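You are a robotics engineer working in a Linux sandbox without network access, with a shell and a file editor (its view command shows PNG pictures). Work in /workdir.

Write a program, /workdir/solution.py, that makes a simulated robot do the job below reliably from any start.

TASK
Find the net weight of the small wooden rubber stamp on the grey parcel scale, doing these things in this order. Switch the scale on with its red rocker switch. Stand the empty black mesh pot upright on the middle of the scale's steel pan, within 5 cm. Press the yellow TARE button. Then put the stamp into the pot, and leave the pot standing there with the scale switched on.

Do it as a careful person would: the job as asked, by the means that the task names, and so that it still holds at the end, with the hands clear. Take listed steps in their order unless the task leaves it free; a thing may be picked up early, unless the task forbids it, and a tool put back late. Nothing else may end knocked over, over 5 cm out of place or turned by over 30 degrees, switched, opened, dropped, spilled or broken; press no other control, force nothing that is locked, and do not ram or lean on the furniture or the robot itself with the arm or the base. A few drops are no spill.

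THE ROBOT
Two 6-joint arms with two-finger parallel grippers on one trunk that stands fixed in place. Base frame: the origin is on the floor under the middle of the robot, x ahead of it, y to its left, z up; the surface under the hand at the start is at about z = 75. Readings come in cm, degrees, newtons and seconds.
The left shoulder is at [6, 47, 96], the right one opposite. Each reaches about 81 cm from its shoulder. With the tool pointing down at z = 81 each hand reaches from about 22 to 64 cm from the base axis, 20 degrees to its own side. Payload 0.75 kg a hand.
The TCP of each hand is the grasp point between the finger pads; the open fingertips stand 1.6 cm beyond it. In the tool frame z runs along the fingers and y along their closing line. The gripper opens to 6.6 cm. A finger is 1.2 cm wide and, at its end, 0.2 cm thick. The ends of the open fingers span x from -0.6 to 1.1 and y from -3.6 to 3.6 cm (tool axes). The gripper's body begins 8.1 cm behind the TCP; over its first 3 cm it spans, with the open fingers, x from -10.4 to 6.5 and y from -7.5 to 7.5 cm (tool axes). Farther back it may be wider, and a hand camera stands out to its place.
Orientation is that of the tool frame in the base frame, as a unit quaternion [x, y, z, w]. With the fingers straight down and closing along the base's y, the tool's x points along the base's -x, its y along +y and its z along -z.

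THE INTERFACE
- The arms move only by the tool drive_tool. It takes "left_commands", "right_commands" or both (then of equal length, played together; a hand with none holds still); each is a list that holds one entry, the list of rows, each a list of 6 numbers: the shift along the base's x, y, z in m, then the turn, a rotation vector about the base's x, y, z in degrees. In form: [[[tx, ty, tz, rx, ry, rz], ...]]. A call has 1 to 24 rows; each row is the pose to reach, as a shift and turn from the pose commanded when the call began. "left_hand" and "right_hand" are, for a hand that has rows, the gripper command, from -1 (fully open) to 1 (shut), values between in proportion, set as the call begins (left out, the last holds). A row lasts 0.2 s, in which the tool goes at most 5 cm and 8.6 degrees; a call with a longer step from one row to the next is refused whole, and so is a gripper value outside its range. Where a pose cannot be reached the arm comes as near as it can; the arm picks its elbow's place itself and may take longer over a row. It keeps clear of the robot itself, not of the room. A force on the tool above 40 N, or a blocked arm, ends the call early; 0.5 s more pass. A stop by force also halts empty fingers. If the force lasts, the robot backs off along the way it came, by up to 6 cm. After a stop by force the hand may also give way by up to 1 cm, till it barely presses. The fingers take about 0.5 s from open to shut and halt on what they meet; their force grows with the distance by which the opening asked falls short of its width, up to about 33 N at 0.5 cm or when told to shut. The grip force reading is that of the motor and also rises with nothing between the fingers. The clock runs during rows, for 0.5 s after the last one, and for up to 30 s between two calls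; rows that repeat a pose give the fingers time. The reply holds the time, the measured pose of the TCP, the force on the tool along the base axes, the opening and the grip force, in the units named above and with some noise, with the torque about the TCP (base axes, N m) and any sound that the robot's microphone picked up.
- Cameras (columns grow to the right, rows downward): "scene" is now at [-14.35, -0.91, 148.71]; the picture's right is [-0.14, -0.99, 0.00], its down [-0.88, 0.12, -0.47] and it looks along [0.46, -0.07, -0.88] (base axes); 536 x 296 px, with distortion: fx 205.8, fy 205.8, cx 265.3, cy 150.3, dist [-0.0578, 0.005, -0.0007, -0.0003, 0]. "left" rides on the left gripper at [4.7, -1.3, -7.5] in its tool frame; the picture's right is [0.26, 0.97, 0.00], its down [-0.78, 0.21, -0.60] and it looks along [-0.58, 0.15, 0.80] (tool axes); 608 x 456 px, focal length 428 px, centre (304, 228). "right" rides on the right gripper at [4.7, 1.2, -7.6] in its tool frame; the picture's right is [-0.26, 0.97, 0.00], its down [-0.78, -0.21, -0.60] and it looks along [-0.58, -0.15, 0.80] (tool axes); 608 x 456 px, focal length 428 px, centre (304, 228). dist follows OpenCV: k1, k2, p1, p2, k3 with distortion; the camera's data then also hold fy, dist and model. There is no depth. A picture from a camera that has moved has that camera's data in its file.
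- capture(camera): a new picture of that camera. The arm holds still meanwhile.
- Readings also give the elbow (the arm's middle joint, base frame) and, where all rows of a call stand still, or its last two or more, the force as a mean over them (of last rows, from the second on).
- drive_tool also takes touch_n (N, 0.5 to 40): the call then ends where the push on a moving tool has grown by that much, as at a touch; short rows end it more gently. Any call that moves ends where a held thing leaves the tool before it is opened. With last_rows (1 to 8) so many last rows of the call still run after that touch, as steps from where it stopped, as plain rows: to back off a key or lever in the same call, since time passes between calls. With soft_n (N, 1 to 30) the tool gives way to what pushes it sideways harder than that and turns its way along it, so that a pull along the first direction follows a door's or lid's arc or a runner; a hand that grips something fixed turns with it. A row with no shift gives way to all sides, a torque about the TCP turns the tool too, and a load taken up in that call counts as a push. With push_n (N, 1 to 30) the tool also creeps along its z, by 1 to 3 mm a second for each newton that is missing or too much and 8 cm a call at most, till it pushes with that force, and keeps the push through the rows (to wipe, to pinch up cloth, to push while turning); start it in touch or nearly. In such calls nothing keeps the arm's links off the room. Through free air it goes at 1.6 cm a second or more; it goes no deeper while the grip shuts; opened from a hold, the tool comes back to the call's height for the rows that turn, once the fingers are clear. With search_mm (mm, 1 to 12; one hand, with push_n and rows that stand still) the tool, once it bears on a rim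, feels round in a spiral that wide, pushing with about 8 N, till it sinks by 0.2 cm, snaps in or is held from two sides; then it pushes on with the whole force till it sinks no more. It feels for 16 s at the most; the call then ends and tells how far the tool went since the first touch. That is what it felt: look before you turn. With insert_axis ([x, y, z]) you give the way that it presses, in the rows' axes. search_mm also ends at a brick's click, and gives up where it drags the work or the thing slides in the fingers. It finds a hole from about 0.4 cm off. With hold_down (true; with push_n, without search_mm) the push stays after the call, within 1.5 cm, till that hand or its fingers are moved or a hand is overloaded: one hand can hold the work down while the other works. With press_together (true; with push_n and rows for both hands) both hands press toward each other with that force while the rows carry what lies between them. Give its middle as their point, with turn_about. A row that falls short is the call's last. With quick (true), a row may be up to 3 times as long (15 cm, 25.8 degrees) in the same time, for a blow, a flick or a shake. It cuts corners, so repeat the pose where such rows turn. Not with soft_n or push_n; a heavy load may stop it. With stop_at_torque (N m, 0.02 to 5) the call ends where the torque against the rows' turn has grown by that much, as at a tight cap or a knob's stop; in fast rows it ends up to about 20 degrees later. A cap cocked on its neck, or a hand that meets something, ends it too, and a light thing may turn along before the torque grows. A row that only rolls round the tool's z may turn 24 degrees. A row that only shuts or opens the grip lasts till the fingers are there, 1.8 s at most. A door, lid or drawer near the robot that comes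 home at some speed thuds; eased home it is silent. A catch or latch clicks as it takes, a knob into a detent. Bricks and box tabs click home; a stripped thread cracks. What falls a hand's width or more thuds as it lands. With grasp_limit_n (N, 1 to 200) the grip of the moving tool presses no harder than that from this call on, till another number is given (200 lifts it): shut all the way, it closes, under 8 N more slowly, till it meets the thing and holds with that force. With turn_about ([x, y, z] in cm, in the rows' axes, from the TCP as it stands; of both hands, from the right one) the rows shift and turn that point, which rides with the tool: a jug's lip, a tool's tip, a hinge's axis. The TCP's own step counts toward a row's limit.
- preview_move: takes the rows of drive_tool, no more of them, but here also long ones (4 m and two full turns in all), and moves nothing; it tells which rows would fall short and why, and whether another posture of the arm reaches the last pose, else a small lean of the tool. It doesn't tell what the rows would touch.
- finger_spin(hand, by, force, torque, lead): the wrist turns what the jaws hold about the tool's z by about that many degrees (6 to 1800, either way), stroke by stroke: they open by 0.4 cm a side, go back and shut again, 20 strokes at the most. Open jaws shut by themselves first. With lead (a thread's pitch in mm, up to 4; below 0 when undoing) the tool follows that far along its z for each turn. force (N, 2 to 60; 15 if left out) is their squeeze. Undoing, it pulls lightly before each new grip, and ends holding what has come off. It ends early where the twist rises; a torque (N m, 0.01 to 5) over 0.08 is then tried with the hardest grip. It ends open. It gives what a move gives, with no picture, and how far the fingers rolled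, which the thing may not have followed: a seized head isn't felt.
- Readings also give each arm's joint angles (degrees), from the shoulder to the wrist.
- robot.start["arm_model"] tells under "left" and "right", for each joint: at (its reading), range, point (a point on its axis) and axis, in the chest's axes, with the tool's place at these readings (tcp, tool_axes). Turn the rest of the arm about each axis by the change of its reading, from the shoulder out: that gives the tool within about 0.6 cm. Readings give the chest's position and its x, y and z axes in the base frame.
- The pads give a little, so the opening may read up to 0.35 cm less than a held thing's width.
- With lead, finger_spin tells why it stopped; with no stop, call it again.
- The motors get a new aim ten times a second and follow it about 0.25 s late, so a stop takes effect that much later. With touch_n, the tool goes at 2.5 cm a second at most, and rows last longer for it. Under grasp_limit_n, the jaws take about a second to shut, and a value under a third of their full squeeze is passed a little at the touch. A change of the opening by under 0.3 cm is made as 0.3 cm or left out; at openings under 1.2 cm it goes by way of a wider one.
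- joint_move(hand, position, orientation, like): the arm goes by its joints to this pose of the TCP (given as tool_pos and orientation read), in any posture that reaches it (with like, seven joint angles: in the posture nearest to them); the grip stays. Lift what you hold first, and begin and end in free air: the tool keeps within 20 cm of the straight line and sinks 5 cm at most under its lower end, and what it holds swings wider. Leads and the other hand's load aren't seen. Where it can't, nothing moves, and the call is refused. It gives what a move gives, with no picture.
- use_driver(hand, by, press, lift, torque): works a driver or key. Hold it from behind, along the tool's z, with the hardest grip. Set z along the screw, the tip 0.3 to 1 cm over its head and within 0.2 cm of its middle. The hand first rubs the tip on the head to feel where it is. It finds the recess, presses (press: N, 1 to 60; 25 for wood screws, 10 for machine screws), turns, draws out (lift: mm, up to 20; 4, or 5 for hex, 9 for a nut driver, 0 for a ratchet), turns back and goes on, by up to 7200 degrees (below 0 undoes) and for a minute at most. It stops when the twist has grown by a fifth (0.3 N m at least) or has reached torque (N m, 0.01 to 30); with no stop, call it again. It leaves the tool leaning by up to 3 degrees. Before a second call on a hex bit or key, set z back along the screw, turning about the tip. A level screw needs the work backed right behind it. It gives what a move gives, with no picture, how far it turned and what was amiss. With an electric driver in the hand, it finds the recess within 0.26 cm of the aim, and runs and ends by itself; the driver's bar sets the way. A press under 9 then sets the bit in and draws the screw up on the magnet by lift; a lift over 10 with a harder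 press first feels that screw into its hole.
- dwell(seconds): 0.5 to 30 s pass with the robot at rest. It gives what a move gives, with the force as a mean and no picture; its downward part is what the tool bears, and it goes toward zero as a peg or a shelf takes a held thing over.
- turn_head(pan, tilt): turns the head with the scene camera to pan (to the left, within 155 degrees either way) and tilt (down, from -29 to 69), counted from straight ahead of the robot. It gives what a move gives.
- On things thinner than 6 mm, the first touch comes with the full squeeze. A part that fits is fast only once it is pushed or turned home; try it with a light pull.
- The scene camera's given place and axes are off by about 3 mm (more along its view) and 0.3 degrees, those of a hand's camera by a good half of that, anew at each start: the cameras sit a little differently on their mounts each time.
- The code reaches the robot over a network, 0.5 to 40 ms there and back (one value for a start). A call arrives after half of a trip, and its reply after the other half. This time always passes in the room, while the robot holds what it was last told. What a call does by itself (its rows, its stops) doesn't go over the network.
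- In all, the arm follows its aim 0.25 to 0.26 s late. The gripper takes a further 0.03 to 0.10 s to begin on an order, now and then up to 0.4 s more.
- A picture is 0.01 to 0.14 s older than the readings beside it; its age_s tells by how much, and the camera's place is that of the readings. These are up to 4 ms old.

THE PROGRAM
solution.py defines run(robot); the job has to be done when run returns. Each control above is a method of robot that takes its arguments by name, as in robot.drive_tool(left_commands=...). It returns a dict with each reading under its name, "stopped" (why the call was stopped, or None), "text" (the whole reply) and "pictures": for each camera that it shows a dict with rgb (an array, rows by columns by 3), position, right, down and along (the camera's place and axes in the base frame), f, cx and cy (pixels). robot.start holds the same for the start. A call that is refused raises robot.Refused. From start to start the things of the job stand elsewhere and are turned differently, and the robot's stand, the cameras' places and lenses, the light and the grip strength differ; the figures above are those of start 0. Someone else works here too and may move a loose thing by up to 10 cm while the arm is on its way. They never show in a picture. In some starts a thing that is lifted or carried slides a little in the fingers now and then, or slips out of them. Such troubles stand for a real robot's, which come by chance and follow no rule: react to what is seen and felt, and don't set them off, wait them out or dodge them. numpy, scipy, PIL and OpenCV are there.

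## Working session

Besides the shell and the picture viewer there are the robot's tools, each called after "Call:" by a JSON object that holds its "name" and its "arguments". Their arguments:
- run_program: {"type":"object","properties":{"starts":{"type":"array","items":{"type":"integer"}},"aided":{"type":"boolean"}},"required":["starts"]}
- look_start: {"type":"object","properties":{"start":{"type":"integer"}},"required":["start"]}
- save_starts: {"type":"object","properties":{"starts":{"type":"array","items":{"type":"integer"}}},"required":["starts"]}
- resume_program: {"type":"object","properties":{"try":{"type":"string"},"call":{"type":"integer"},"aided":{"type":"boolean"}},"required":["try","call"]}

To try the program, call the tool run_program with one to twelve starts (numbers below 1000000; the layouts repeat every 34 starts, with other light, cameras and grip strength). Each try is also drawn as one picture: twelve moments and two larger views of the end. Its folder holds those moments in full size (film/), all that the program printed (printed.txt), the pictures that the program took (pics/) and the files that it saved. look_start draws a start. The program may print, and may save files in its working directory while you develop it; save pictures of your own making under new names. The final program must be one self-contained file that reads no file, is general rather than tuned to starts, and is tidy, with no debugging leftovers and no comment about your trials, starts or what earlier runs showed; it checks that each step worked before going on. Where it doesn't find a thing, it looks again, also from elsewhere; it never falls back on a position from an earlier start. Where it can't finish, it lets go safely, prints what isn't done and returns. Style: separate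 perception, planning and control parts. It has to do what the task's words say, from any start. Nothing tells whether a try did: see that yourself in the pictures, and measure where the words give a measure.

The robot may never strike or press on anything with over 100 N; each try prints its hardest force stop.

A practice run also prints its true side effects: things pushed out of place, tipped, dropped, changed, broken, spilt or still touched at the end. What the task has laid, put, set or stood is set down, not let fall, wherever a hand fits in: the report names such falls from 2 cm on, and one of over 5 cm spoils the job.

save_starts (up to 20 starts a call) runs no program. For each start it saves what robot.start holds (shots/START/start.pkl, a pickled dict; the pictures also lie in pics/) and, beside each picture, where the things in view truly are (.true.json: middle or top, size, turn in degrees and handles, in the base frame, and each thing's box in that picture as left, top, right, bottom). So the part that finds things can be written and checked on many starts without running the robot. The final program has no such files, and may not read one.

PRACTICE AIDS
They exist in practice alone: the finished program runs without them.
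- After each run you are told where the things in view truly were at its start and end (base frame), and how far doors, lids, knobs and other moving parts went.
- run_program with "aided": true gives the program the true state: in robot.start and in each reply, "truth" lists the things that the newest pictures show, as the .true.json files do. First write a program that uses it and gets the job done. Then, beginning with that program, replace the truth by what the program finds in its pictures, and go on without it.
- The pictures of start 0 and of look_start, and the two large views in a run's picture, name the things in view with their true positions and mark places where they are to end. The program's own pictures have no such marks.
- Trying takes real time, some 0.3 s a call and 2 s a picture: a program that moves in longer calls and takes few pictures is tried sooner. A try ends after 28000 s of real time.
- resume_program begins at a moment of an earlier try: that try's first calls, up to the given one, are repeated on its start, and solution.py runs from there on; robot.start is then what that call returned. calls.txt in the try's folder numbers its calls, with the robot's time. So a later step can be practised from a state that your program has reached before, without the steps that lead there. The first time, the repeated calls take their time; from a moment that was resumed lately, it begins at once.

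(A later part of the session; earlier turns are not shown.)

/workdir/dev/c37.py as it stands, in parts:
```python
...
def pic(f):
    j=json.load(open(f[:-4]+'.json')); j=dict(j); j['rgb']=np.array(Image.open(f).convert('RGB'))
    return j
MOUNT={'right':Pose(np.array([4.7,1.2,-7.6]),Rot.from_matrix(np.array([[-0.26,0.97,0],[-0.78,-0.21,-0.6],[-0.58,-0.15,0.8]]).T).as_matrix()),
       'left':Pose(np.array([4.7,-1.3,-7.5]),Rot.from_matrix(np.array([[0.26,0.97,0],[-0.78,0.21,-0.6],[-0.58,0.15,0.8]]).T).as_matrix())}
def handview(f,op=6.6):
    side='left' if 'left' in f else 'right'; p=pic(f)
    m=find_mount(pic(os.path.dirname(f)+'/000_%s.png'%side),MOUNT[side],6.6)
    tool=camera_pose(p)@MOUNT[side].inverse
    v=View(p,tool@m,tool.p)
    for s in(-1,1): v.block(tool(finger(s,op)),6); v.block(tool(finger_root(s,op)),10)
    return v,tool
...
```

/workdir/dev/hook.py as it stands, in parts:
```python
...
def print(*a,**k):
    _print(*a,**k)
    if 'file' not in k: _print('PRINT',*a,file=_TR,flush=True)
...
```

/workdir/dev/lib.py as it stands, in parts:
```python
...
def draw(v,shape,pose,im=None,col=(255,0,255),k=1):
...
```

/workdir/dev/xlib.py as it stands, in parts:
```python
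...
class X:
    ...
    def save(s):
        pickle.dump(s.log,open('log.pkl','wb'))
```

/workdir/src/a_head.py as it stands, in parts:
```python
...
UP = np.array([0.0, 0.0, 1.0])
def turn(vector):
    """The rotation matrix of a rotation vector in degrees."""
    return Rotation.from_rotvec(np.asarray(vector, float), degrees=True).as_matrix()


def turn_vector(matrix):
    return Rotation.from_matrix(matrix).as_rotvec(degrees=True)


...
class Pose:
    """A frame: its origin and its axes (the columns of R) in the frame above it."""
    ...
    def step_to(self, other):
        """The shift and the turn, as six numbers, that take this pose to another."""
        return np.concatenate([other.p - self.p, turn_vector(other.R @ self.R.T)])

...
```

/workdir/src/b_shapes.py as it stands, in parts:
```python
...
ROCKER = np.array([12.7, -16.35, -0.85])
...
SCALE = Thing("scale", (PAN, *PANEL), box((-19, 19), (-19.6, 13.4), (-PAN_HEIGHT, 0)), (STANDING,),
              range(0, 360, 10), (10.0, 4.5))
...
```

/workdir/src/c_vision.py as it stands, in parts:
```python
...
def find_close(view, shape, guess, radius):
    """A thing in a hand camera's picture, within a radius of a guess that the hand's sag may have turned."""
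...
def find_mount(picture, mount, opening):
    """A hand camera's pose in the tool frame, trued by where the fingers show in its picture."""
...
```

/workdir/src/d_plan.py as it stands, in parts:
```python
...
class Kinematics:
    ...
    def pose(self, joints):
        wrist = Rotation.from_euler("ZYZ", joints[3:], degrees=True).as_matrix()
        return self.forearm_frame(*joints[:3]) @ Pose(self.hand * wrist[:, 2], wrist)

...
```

Call:
{"name": "run_program", "arguments": {"starts": [408,409,410,411,412,413,414,415,416,417,418,419]}}

```text
start 408: the program ran to its end; ended at 223 s after 141 calls; force stops 0; side effects: none; picture: runs/062_start408/film.png
truly, at the start (base frame, cm): scale switch middle [55.3, 17.5, 79.5], turned to -8.0 degrees (shut -8.0, open 8.0); pen pot middle [48.3, -26.0, 79.9], turned -51.0 degrees; scale platter top [39.9, 3.7, 80.8], turned 94.0 degrees; tare button middle [55.8, 11.1, 79.5], slid to -0.0 (shut 0.0, open 0.3); rubber stamp middle [36.1, 33.5, 78.7], turned -105.0 degrees; pen pot top [48.3, -26.0, 75.4], turned -51.0 degrees; parcel scale middle [42.9, 3.9, 77.9], turned 94.0 degrees; sleeve snippet middle [60.8, 28.6, 75.1], turned -90.0 degrees; marker pen middle [45.0, 50.0, 75.9], turned -90.0 degrees
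truly, at the end (base frame, cm): scale switch middle [55.3, 17.6, 79.5], turned to 8.0 degrees (shut -8.0, open 8.0); pen pot middle [40.1, 3.0, 85.7], turned -2.0 degrees; scale platter top [39.9, 3.7, 80.8], turned 94.0 degrees; tare button middle [55.8, 11.1, 79.5], slid to -0.0 (shut 0.0, open 0.3); rubber stamp middle [40.0, 3.1, 84.9], turned -147.0 degrees; pen pot top [40.1, 3.0, 81.2], turned -2.0 degrees; marker pen middle [45.0, 50.0, 75.9], turned -90.0 degrees
truly, parts that move: scale switch turns from -8 (shut) to 8 (open) degrees: -8 at the start, -8 to 8 on the way, 8 at the end; tare button slides from 0 (shut) to 3 (open) mm: -0 at the start, -0 to 2.9 on the way, -0 at the end; pressure roller turns from 0 (shut) to 360 (open) degrees: 0 at the start, 0 to 0 on the way, 0 at the end; tape hub turns from 0 (shut) to 360 (open) degrees: 0 at the start, 0 to 0 on the way, 0 at the end; tape brake turns from 0 (shut) to 7 (open) degrees: -0 at the start, -0 to -0 on the way, -0 at the end
The stamp's net weight is 35 g.

start 409: the program ran to its end; ended at 308 s after 181 calls; force stops 0; side effects: none; picture: runs/062_start409/film.png
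truly, at the start (base frame, cm): scale switch middle [59.7, -7.6, 79.5], turned to -8.0 degrees (shut -8.0, open 8.0); pen pot middle [34.5, -18.7, 79.9], turned 18.0 degrees; scale platter top [46.5, 8.4, 80.8], turned 2.0 degrees; tare button middle [53.2, -7.8, 79.5], slid to -0.0 (shut 0.0, open 0.3); rubber stamp middle [33.9, 39.4, 78.7], turned 164.0 degrees; pen pot top [34.5, -18.7, 75.4], turned 18.0 degrees; parcel scale middle [46.6, 5.4, 77.9], turned 2.0 degrees
truly, at the end (base frame, cm): scale switch middle [59.7, -7.6, 79.5], turned to 8.0 degrees (shut -8.0, open 8.0); pen pot middle [46.4, 7.7, 85.7], turned 42.0 degrees; scale platter top [46.5, 8.4, 80.8], turned 2.0 degrees; tare button middle [53.2, -7.8, 79.5], slid to -0.0 (shut 0.0, open 0.3); rubber stamp middle [46.2, 7.3, 84.9], turned 172.0 degrees; pen pot top [46.4, 7.7, 81.2], turned 42.0 degrees; marker pen middle [45.0, 50.0, 75.9], turned -90.0 degrees
truly, parts that move: scale switch turns from -8 (shut) to 8 (open) degrees: -8 at the start, -8 to 8 on the way, 8 at the end; tare button slides from 0 (shut) to 3 (open) mm: -0 at the start, -0 to 3 on the way, -0 at the end; pressure roller turns from 0 (shut) to 360 (open) degrees: 0 at the start, 0 to 0 on the way, 0 at the end; tape hub turns from 0 (shut) to 360 (open) degrees: 0 at the start, 0 to 0 on the way, 0 at the end; tape brake turns from 0 (shut) to 7 (open) degrees: -0 at the start, -0 to -0 on the way, -0 at the end
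The stamp's net weight is 35 g.

start 410: the program ran to its end; ended at 205 s after 129 calls; force stops 0; side effects: none; picture: runs/062_start410/film.png
truly, at the start (base frame, cm): scale switch middle [29.5, 16.9, 79.5], turned to -8.0 degrees (shut -8.0, open 8.0); pen pot middle [40.1, -28.9, 79.9], turned -29.0 degrees; scale platter top [40.5, -0.7, 80.8], turned 175.0 degrees; tare button middle [35.9, 16.2, 79.5], slid to -0.0 (shut 0.0, open 0.3); rubber stamp middle [55.3, 32.8, 78.7], turned 59.0 degrees; pen pot top [40.1, -28.9, 75.4], turned -29.0 degrees; parcel scale middle [40.8, 2.3, 77.9], turned 175.0 degrees; sleeve snippet middle [60.8, 28.6, 75.1], turned -90.0 degrees
truly, at the end (base frame, cm): scale switch middle [29.4, 16.9, 79.5], turned to 8.0 degrees (shut -8.0, open 8.0); pen pot middle [40.4, -0.2, 85.7], turned 0.0 degrees; scale platter top [40.5, -0.7, 80.8], turned 175.0 degrees; tare button middle [35.9, 16.2, 79.5], slid to -0.0 (shut 0.0, open 0.3); rubber stamp middle [40.7, -0.1, 84.9], turned 17.0 degrees; pen pot top [40.4, -0.2, 81.2], turned 0.0 degrees; marker pen middle [45.0, 50.0, 75.9], turned -90.0 degrees
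truly, parts that move: scale switch turns from -8 (shut) to 8 (open) degrees: -8 at the start, -8 to 8 on the way, 8 at the end; tare button slides from 0 (shut) to 3 (open) mm: -0 at the start, -0 to 2.1 on the way, -0 at the end; pressure roller turns from 0 (shut) to 360 (open) degrees: 0 at the start, 0 to 0 on the way, 0 at the end
The stamp's net weight is 35 g.

start 411: the program ran to its end; ended at 289 s after 170 calls; force stops 0; side effects: none; picture: runs/062_start411/film.png
truly, at the start (base frame, cm): scale switch middle [49.5, 7.7, 79.5], turned to -8.0 degrees (shut -8.0, open 8.0); pen pot middle [43.3, -43.9, 79.9], turned 84.0 degrees; scale platter top [33.0, -4.9, 80.8], turned 89.0 degrees; tare button middle [49.5, 1.2, 79.5], slid to -0.0 (shut 0.0, open 0.3); rubber stamp middle [37.6, 25.7, 78.7], turned 141.0 degrees; pen pot top [43.3, -43.9, 75.4], turned 84.0 degrees; parcel scale middle [36.0, -4.9, 77.9], turned 89.0 degrees
truly, at the end (base frame, cm): scale switch middle [49.5, 7.7, 79.5], turned to 8.0 degrees (shut -8.0, open 8.0); pen pot middle [34.2, -4.9, 85.7], turned 144.0 degrees; scale platter top [33.0, -4.9, 80.8], turned 89.0 degrees; tare button middle [49.5, 1.2, 79.5], slid to -0.0 (shut 0.0, open 0.3); rubber stamp middle [33.8, -5.0, 84.9], turned 149.0 degrees; pen pot top [34.2, -4.9, 81.2], turned 144.0 degrees; marker pen middle [40.0, 45.0, 75.9], turned -90.0 degrees
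truly, parts that move: scale switch turns from -8 (shut) to 8 (open) degrees: -8 at the start, -8 to 8 on the way, 8 at the end; tare button slides from 0 (shut) to 3 (open) mm: -0 at the start, -0 to 3 on the way, -0 at the end; pressure roller turns from 0 (shut) to 360 (open) degrees: 0 at the start, 0 to 0 on the way, 0 at the end; tape hub turns from 0 (shut) to 360 (open) degrees: 0 at the start, 0 to 0 on the way, 0 at the end; tape brake turns from 0 (shut) to 7 (open) degrees: -0 at the start, -0 to -0 on the way, -0 at the end
The stamp's net weight is 35 g.

start 412: the program ran to its end; ended at 471 s after 248 calls; force stops 0; side effects: none; picture: runs/062_start412/film.png
truly, at the start (base frame, cm): scale switch middle [31.1, 23.5, 79.5], turned to -8.0 degrees (shut -8.0, open 8.0); pen pot middle [42.3, -39.7, 79.9], turned -93.0 degrees; scale platter top [41.3, 5.4, 80.8], turned 172.0 degrees; tare button middle [37.5, 22.5, 79.5], slid to -0.0 (shut 0.0, open 0.3); rubber stamp middle [42.6, 36.8, 78.7], turned -108.0 degrees; pen pot top [42.3, -39.7, 75.4], turned -93.0 degrees; parcel scale middle [41.7, 8.4, 77.9], turned 172.0 degrees; sleeve snippet middle [60.8, 28.6, 75.1], turned -90.0 degrees; marker pen middle [45.0, 50.0, 75.9], turned -90.0 degrees
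truly, at the end (base frame, cm): scale switch middle [31.0, 23.5, 79.5], turned to 8.0 degrees (shut -8.0, open 8.0); pen pot middle [41.1, 5.8, 85.7], turned -69.0 degrees; scale platter top [41.3, 5.4, 80.8], turned 172.0 degrees; tare button middle [37.5, 22.5, 79.5], slid to -0.0 (shut 0.0, open 0.3); rubber stamp middle [41.0, 5.5, 84.9], turned -145.0 degrees; pen pot top [41.1, 5.8, 81.2], turned -69.0 degrees; marker pen middle [45.0, 50.0, 75.9], turned -90.0 degrees
truly, parts that move: scale switch turns from -8 (shut) to 8 (open) degrees: -8 at the start, -8 to 8 on the way, 8 at the end; tare button slides from 0 (shut) to 3 (open) mm: -0 at the start, -0 to 3 on the way, -0 at the end
Setback: the stamp has slipped out of the fingers.
The stamp's net weight is 35 g.

start 413: the program ran to its end; ended at 234 s after 156 calls; force stops 0; side effects: none; picture: runs/062_start413/film.png
truly, at the start (base frame, cm): scale switch middle [62.6, -16.5, 79.5], turned to -8.0 degrees (shut -8.0, open 8.0); pen pot middle [40.1, -35.7, 79.9], turned 119.0 degrees; scale platter top [50.6, 0.4, 80.8], turned -2.0 degrees; tare button middle [56.2, -16.2, 79.5], slid to -0.0 (shut 0.0, open 0.3); rubber stamp middle [40.7, 24.0, 78.7], turned -77.0 degrees; pen pot top [40.1, -35.7, 75.4], turned 119.0 degrees; parcel scale middle [50.5, -2.6, 77.9], turned -2.0 degrees
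truly, at the end (base frame, cm): scale switch middle [62.7, -16.5, 79.5], turned to 8.0 degrees (shut -8.0, open 8.0); pen pot middle [48.5, 2.0, 85.7], turned 176.0 degrees; scale platter top [50.6, 0.4, 80.8], turned -2.0 degrees; tare button middle [56.2, -16.2, 79.5], slid to -0.0 (shut 0.0, open 0.3); rubber stamp middle [48.4, 2.0, 84.9], turned -68.0 degrees; marker pen middle [50.0, 45.0, 75.9], turned -90.0 degrees
truly, parts that move: scale switch turns from -8 (shut) to 8 (open) degrees: -8 at the start, -8 to 8 on the way, 8 at the end; tare button slides from 0 (shut) to 3 (open) mm: -0 at the start, -0 to 2.1 on the way, -0 at the end; pressure roller turns from 0 (shut) to 360 (open) degrees: 0 at the start, 0 to 0 on the way, 0 at the end; tape hub turns from 0 (shut) to 360 (open) degrees: 0 at the start, 0 to 0 on the way, 0 at the end; tape brake turns from 0 (shut) to 7 (open) degrees: -0 at the start, -0 to -0 on the way, -0 at the end
The stamp's net weight is 35 g.

start 414: the program ran to its end; ended at 243 s after 156 calls; force stops 0; side effects: none; picture: runs/062_start414/film.png
truly, at the start (base frame, cm): scale switch middle [37.0, 5.2, 79.6], turned to -8.0 degrees (shut -8.0, open 8.0); pen pot middle [46.5, -29.8, 79.9], turned 177.0 degrees; scale platter top [56.5, -1.9, 81.0], turned -148.0 degrees; tare button middle [42.5, 8.7, 79.6], slid to -0.0 (shut 0.0, open 0.3); rubber stamp middle [40.3, 34.4, 78.7], turned -91.0 degrees; parcel scale middle [54.9, 0.7, 78.1], turned -148.0 degrees; sleeve snippet middle [60.8, 28.6, 75.1], turned -90.0 degrees
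truly, at the end (base frame, cm): scale switch middle [37.0, 5.2, 79.6], turned to 8.0 degrees (shut -8.0, open 8.0); pen pot middle [54.4, -1.2, 85.9], turned 179.0 degrees; tare button middle [42.5, 8.7, 79.6], slid to -0.0 (shut 0.0, open 0.3); rubber stamp middle [54.5, -1.5, 85.1], turned -89.0 degrees; marker pen middle [45.0, 50.0, 75.9], turned -90.0 degrees
truly, parts that move: scale switch turns from -8 (shut) to 8 (open) degrees: -8 at the start, -8 to 8 on the way, 8 at the end; tare button slides from 0 (shut) to 3 (open) mm: -0 at the start, -0 to 3 on the way, -0 at the end; pressure roller turns from 0 (shut) to 360 (open) degrees: 0 at the start, 0 to 0 on the way, 0 at the end; tape hub turns from 0 (shut) to 360 (open) degrees: 0 at the start, 0 to 0 on the way, 0 at the end; tape brake turns from 0 (shut) to 7 (open) degrees: -0 at the start, -0 to -0 on the way, -0 at the end
The stamp's net weight is 35 g.

start 415: the program ran to its end; ended at 293 s after 160 calls; force stops 0; side effects: none; picture: runs/062_start415/film.png
truly, at the start (base frame, cm): scale switch middle [29.9, 11.1, 79.5], turned to -8.0 degrees (shut -8.0, open 8.0); pen pot middle [57.2, -31.2, 79.9], turned -174.0 degrees; scale platter top [44.2, -3.9, 80.8], turned -174.0 degrees; tare button middle [36.3, 11.8, 79.5], slid to -0.0 (shut 0.0, open 0.3); rubber stamp middle [53.2, 29.4, 78.7], turned 112.0 degrees; pen pot top [57.2, -31.2, 75.4], turned -174.0 degrees; parcel scale middle [43.9, -0.9, 77.9], turned -174.0 degrees; sleeve snippet middle [60.8, 28.6, 75.1], turned -90.0 degrees
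truly, at the end (base frame, cm): scale switch middle [29.8, 11.1, 79.5], turned to 8.0 degrees (shut -8.0, open 8.0); pen pot middle [42.6, -2.1, 85.7], turned -129.0 degrees; scale platter top [44.2, -3.9, 80.8], turned -174.0 degrees; tare button middle [36.3, 11.8, 79.5], slid to -0.0 (shut 0.0, open 0.3); rubber stamp middle [42.7, -2.1, 84.9], turned 87.0 degrees; marker pen middle [45.0, 50.0, 75.9], turned -90.0 degrees
truly, parts that move: scale switch turns from -8 (shut) to 8 (open) degrees: -8 at the start, -8 to 8 on the way, 8 at the end; tare button slides from 0 (shut) to 3 (open) mm: -0 at the start, -0 to 2.8 on the way, -0 at the end; tape hub turns from 0 (shut) to 360 (open) degrees: 0 at the start, 0 to 0 on the way, 0 at the end; pressure roller turns from 0 (shut) to 360 (open) degrees: 0 at the start, 0 to 0 on the way, 0 at the end; tape brake turns from 0 (shut) to 7 (open) degrees: -0 at the start, -0 to -0 on the way, -0 at the end
The stamp's net weight is 35 g.

start 416: the program ran to its end; ended at 239 s after 152 calls; force stops 0; side effects: none; picture: runs/062_start416/film.png
truly, at the start (base frame, cm): scale switch middle [25.6, 7.6, 79.5], turned to -8.0 degrees (shut -8.0, open 8.0); pen pot middle [45.3, -42.1, 79.9], turned 73.0 degrees; scale platter top [39.5, -7.7, 80.8], turned -175.0 degrees; tare button middle [32.0, 8.2, 79.5], slid to -0.0 (shut 0.0, open 0.3); rubber stamp middle [40.4, 25.9, 78.7], turned -143.0 degrees; pen pot top [45.3, -42.1, 75.4], turned 73.0 degrees; parcel scale middle [39.3, -4.7, 77.9], turned -175.0 degrees
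truly, at the end (base frame, cm): scale switch middle [25.5, 7.6, 79.5], turned to 8.0 degrees (shut -8.0, open 8.0); pen pot middle [37.8, -5.3, 85.7], turned 121.0 degrees; scale platter top [39.5, -7.7, 80.8], turned -175.0 degrees; tare button middle [32.0, 8.2, 79.5], slid to -0.0 (shut 0.0, open 0.3); rubber stamp middle [37.7, -5.4, 84.9], turned -147.0 degrees; pen pot top [37.8, -5.3, 81.2], turned 121.0 degrees; marker pen middle [40.0, 45.0, 75.9], turned -90.0 degrees
truly, parts that move: scale switch turns from -8 (shut) to 8 (open) degrees: -8 at the start, -8 to 8 on the way, 8 at the end; tare button slides from 0 (shut) to 3 (open) mm: -0 at the start, -0 to 2.9 on the way, -0 at the end; tape hub turns from 0 (shut) to 360 (open) degrees: 0 at the start, 0 to 0 on the way, 0 at the end; pressure roller turns from 0 (shut) to 360 (open) degrees: 0 at the start, 0 to 0 on the way, 0 at the end
The stamp's net weight is 35 g.

start 417: the program ran to its end; ended at 284 s after 184 calls; force stops 1, the hardest at 48 N; side effects: none; picture: runs/062_start417/film.png
truly, at the start (base frame, cm): scale switch middle [33.5, 17.6, 79.5], turned to -8.0 degrees (shut -8.0, open 8.0); pen pot middle [47.9, -29.4, 79.9], turned 147.0 degrees; scale platter top [46.7, 1.7, 80.8], turned -178.0 degrees; tare button middle [39.9, 17.9, 79.5], slid to -0.0 (shut 0.0, open 0.3); rubber stamp middle [34.7, 30.5, 78.7], turned -165.0 degrees; pen pot top [47.9, -29.4, 75.4], turned 147.0 degrees; parcel scale middle [46.6, 4.7, 77.9], turned -178.0 degrees
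truly, at the end (base frame, cm): scale switch middle [33.5, 17.6, 79.5], turned to 8.0 degrees (shut -8.0, open 8.0); pen pot middle [44.9, 2.2, 85.7], turned 161.0 degrees; tare button middle [40.0, 17.9, 79.5], slid to -0.0 (shut 0.0, open 0.3); rubber stamp middle [45.0, 1.9, 84.9], turned -154.0 degrees; pen pot top [44.9, 2.2, 81.2], turned 161.0 degrees; marker pen middle [45.0, 50.0, 75.9], turned -90.0 degrees
truly, parts that move: scale switch turns from -8 (shut) to 8 (open) degrees: -8 at the start, -8 to 8 on the way, 8 at the end; tare button slides from 0 (shut) to 3 (open) mm: -0 at the start, -0 to 2.2 on the way, -0 at the end; pressure roller turns from 0 (shut) to 360 (open) degrees: 0 at the start, 0 to 0 on the way, 0 at the end; tape hub turns from 0 (shut) to 360 (open) degrees: 0 at the start, 0 to 0 on the way, 0 at the end
Setback: the display stays dark.
The stamp's net weight is 35 g.

start 418: the program ran to its end; ended at 264 s after 162 calls; force stops 0; side effects: none; picture: runs/062_start418/film.png
truly, at the start (base frame, cm): scale switch middle [61.1, 18.9, 79.5], turned to -8.0 degrees (shut -8.0, open 8.0); pen pot middle [56.8, -28.0, 79.9], turned 157.0 degrees; scale platter top [47.2, 3.4, 80.8], turned 100.0 degrees; tare button middle [62.3, 12.5, 79.5], slid to -0.0 (shut 0.0, open 0.3); rubber stamp middle [49.1, 30.0, 78.7], turned 147.0 degrees; pen pot top [56.8, -28.0, 75.4], turned 157.0 degrees; parcel scale middle [50.2, 4.0, 77.9], turned 100.0 degrees
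truly, at the end (base frame, cm): pen pot middle [45.8, 3.2, 85.7], turned -165.0 degrees; scale platter top [47.2, 3.4, 80.8], turned 100.0 degrees; tare button middle [62.3, 12.5, 79.5], slid to -0.0 (shut 0.0, open 0.3); rubber stamp middle [45.9, 3.2, 84.9], turned 132.0 degrees; marker pen middle [50.0, 50.0, 75.9], turned -90.0 degrees
truly, parts that move: scale switch turns from -8 (shut) to 8 (open) degrees: -8 at the start, -8 to 8 on the way, 8 at the end; tare button slides from 0 (shut) to 3 (open) mm: -0 at the start, -0 to 2 on the way, -0 at the end; pressure roller turns from 0 (shut) to 360 (open) degrees: 0 at the start, 0 to 0 on the way, 0 at the end; tape hub turns from 0 (shut) to 360 (open) degrees: 0 at the start, 0 to 0 on the way, 0 at the end; tape brake turns from 0 (shut) to 7 (open) degrees: -0 at the start, -0 to -0 on the way, -0 at the end
The stamp's net weight is 35 g.

start 419: the program ran to its end; ended at 233 s after 158 calls; force stops 0; side effects: none; picture: runs/062_start419/film.png
truly, at the start (base frame, cm): scale switch middle [55.1, -13.5, 79.5], turned to -8.0 degrees (shut -8.0, open 8.0); pen pot middle [51.0, -36.0, 79.9], turned 98.0 degrees; scale platter top [46.2, 5.2, 80.8], turned -12.0 degrees; tare button middle [48.8, -12.1, 79.5], slid to -0.0 (shut 0.0, open 0.3); rubber stamp middle [59.5, 33.7, 78.7], turned -104.0 degrees; pen pot top [51.0, -36.0, 75.4], turned 98.0 degrees; parcel scale middle [45.6, 2.3, 77.9], turned -12.0 degrees; sleeve snippet middle [60.8, 28.6, 75.1], turned -90.0 degrees
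truly, at the end (base frame, cm): pen pot middle [45.0, 4.7, 85.7], turned 118.0 degrees; tare button middle [48.8, -12.1, 79.5], slid to -0.0 (shut 0.0, open 0.3); rubber stamp middle [45.4, 4.5, 84.9], turned -120.0 degrees; pen pot top [45.0, 4.7, 81.2], turned 118.0 degrees; marker pen middle [45.0, 50.0, 75.9], turned -90.0 degrees
truly, parts that move: scale switch turns from -8 (shut) to 8 (open) degrees: -8 at the start, -8 to 8 on the way, 8 at the end; tare button slides from 0 (shut) to 3 (open) mm: -0 at the start, -0 to 2.8 on the way, -0 at the end; pressure roller turns from 0 (shut) to 360 (open) degrees: 0 at the start, 0 to 0 on the way, 0 at the end; tape hub turns from 0 (shut) to 360 (open) degrees: 0 at the start, 0 to 0 on the way, 0 at the end; tape brake turns from 0 (shut) to 7 (open) degrees: -0 at the start, -0 to -0 on the way, -0 at the end; short carton flap turns from 0 (shut) to 120 (open) degrees: 120 at the start, 120 to 120 on the way, 120 at the end
The stamp's net weight is 35 g.
```

```bash
cd /workdir && head -70 runs/062_start417/calls.txt | tr '\n' ';' | cut -c1-2200; echo; ls runs/062_start417/pics | grep png | head -16 | tr '\n' ' '; cat dev/mont.py
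```

```text
1 2.9 s drive_tool;2 5.4 s drive_tool;3 6.5 s turn_head;4 6.5 s capture;5 14.0 s turn_head;6 14.0 s capture;7 19.0 s drive_tool;8 20.3 s drive_tool;9 20.3 s capture;10 26.5 s drive_tool;11 26.5 s capture;12 31.1 s drive_tool;13 33.2 s drive_tool;14 34.7 s drive_tool;15 36.2 s drive_tool;16 37.3 s drive_tool;17 38.4 s drive_tool;18 39.5 s drive_tool;19 40.7 s drive_tool;20 41.8 s drive_tool;21 42.9 s drive_tool;22 44.0 s drive_tool;23 45.1 s drive_tool;24 46.0 s drive_tool;25 47.5 s drive_tool;26 49.0 s drive_tool;27 50.9 s drive_tool;28 53.0 s drive_tool;29 54.3 s drive_tool;30 54.3 s capture;31 56.0 s drive_tool;32 57.7 s drive_tool;33 58.9 s drive_tool;34 60.4 s drive_tool;35 60.4 s capture;36 64.2 s drive_tool;37 67.3 s drive_tool;38 68.5 s turn_head;39 68.5 s capture;40 72.0 s drive_tool;41 73.5 s drive_tool;42 73.5 s capture;43 79.5 s drive_tool;44 81.0 s drive_tool;45 82.5 s drive_tool;46 82.5 s capture;47 86.8 s drive_tool;48 88.9 s drive_tool;49 90.4 s drive_tool;50 91.9 s drive_tool;51 93.0 s drive_tool;52 94.1 s drive_tool;53 95.2 s drive_tool;54 96.3 s drive_tool;55 98.2 s drive_tool;56 99.8 s drive_tool;57 101.3 s drive_tool;58 103.1 s drive_tool;59 105.2 s drive_tool;60 106.8 s drive_tool;61 106.8 s capture;62 108.3 s drive_tool;63 111.2 s drive_tool;64 111.2 s capture;65 118.3 s turn_head;66 118.3 s capture;67 119.9 s turn_head;68 119.9 s capture;69 125.9 s drive_tool;70 125.9 s capture;

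000_left.png 000_right.png 000_scene.png 005_scene.png 008_scene.png 012_left.png 015_left.png 039_left.png 045_left.png 050_scene.png 053_left.png 058_left.png 077_left.png 081_scene.png 084_scene.png 086_scene.png import sys
from PIL import Image, ImageDraw
def mont(files,out,cols=3,scale=1.0):
    ims=[Image.open(f).convert('RGB') for f in files]
    w=int(max(i.width for i in ims)*scale);h=int(max(i.height for i in ims)*scale)
    W=Image.new('RGB',(w*cols,h*((len(ims)+cols-1)//cols)))
    for k,(i,f) in enumerate(zip(ims,files)):
        i=i.resize((int(i.width*scale),int(i.height*scale)),Image.LANCZOS); ImageDraw.Draw(i).text((2,2),'/'.join(f.split('/')[-3:]).replace('pics/',''),fill=(255,0,255))
        W.paste(i,((k%cols)*w,(k//cols)*h))
    W.save(out)
if __name__=='__main__':
    mont(sys.argv[4:],sys.argv[1],int(sys.argv[2]),float(sys.argv[3]))
```

View /workdir/runs/062_start417/film.png

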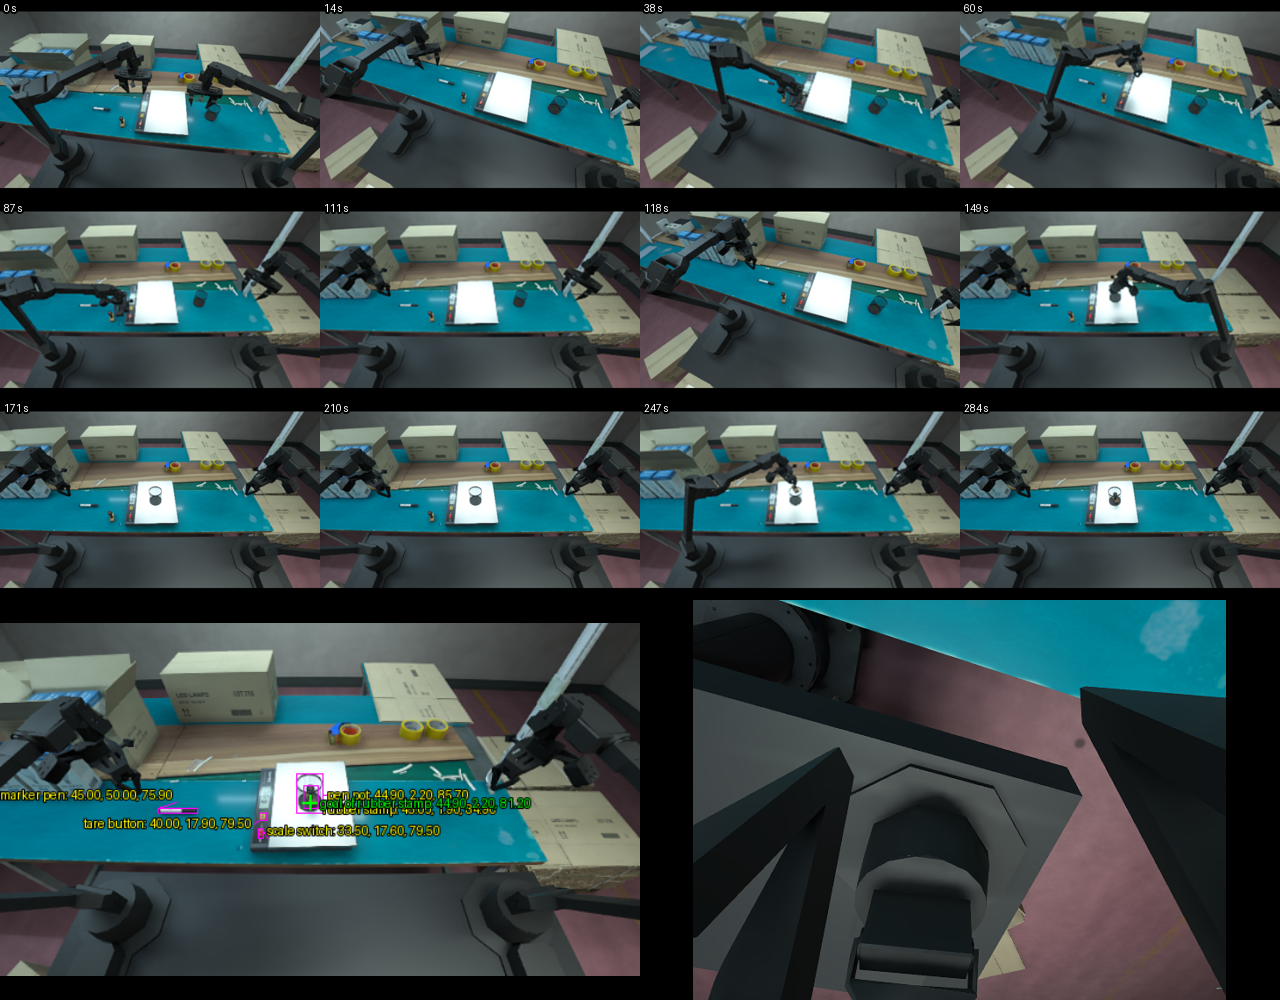

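```bash
cd /workdir/dev && cat > c57.py <<'E'
from c37 import *
ims=[]; g=Pose(np.array([46.7,1.7,80.8]),turn(UP*-178))
for n in('012','015','053','058'):
    v,tool=handview('/workdir/runs/062_start417/pics/%s_left.png'%n)
    f=find_close(v,SCALE.shape,g,3.5)
    print(n,'%.2f'%f.score,f.pose.p,turn_vector(f.pose.R@g.R.T),f.pose(ROCKER),{k:(round(float(x),2),round(float(f.visible[k]),2)) for k,x in f.support.items()},tool.p)
    ims.append(draw(v,SCALE.shape,f.pose))
p=pic('/workdir/runs/062_start417/pics/000_left.png'); m=find_mount(p,MOUNT['left'],6.6); print(MOUNT['left'].step_to(m))
save(ims,'m0.png',2,.8)
E
python3 c57.py; ls ../m0.png m0.png 2>/dev/null
```

```text
012 0.99 [47.23  3.24 80.  ] [0.34 2.72 3.14] [33.09 18.39 79.89] {'pan': (0.36, 0.04), 'rocker': (1.0, 1.0), 'tare': (1.0, 1.0), 'display': (1.0, 0.26)} [32.23 17.95 91.07]
015 0.96 [47.25  3.14 80.51] [-0.4  -0.06  2.53] [33.3  18.43 79.54] {'pan': (0.8, 0.02), 'rocker': (0.92, 1.0), 'tare': (1.0, 0.76), 'display': (0.0, 0.0)} [32.5  18.53 85.78]
053 0.99 [47.17  3.22 80.04] [0.19 1.6  2.84] [33.11 18.44 79.62] {'pan': (0.46, 0.04), 'rocker': (1.0, 1.0), 'tare': (1.0, 1.0), 'display': (1.0, 0.28)} [32.33 17.97 91.74]
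058 0.96 [47.32  3.12 80.6 ] [-0.76 -0.16  2.6 ] [33.35 18.38 79.51] {'pan': (0.8, 0.02), 'rocker': (0.94, 1.0), 'tare': (0.98, 0.89), 'display': (0.0, 0.0)} [32.74 18.98 86.  ]
[ 0.15  0.22 -0.12 -0.    0.    0.2 ]
../m0.png
```

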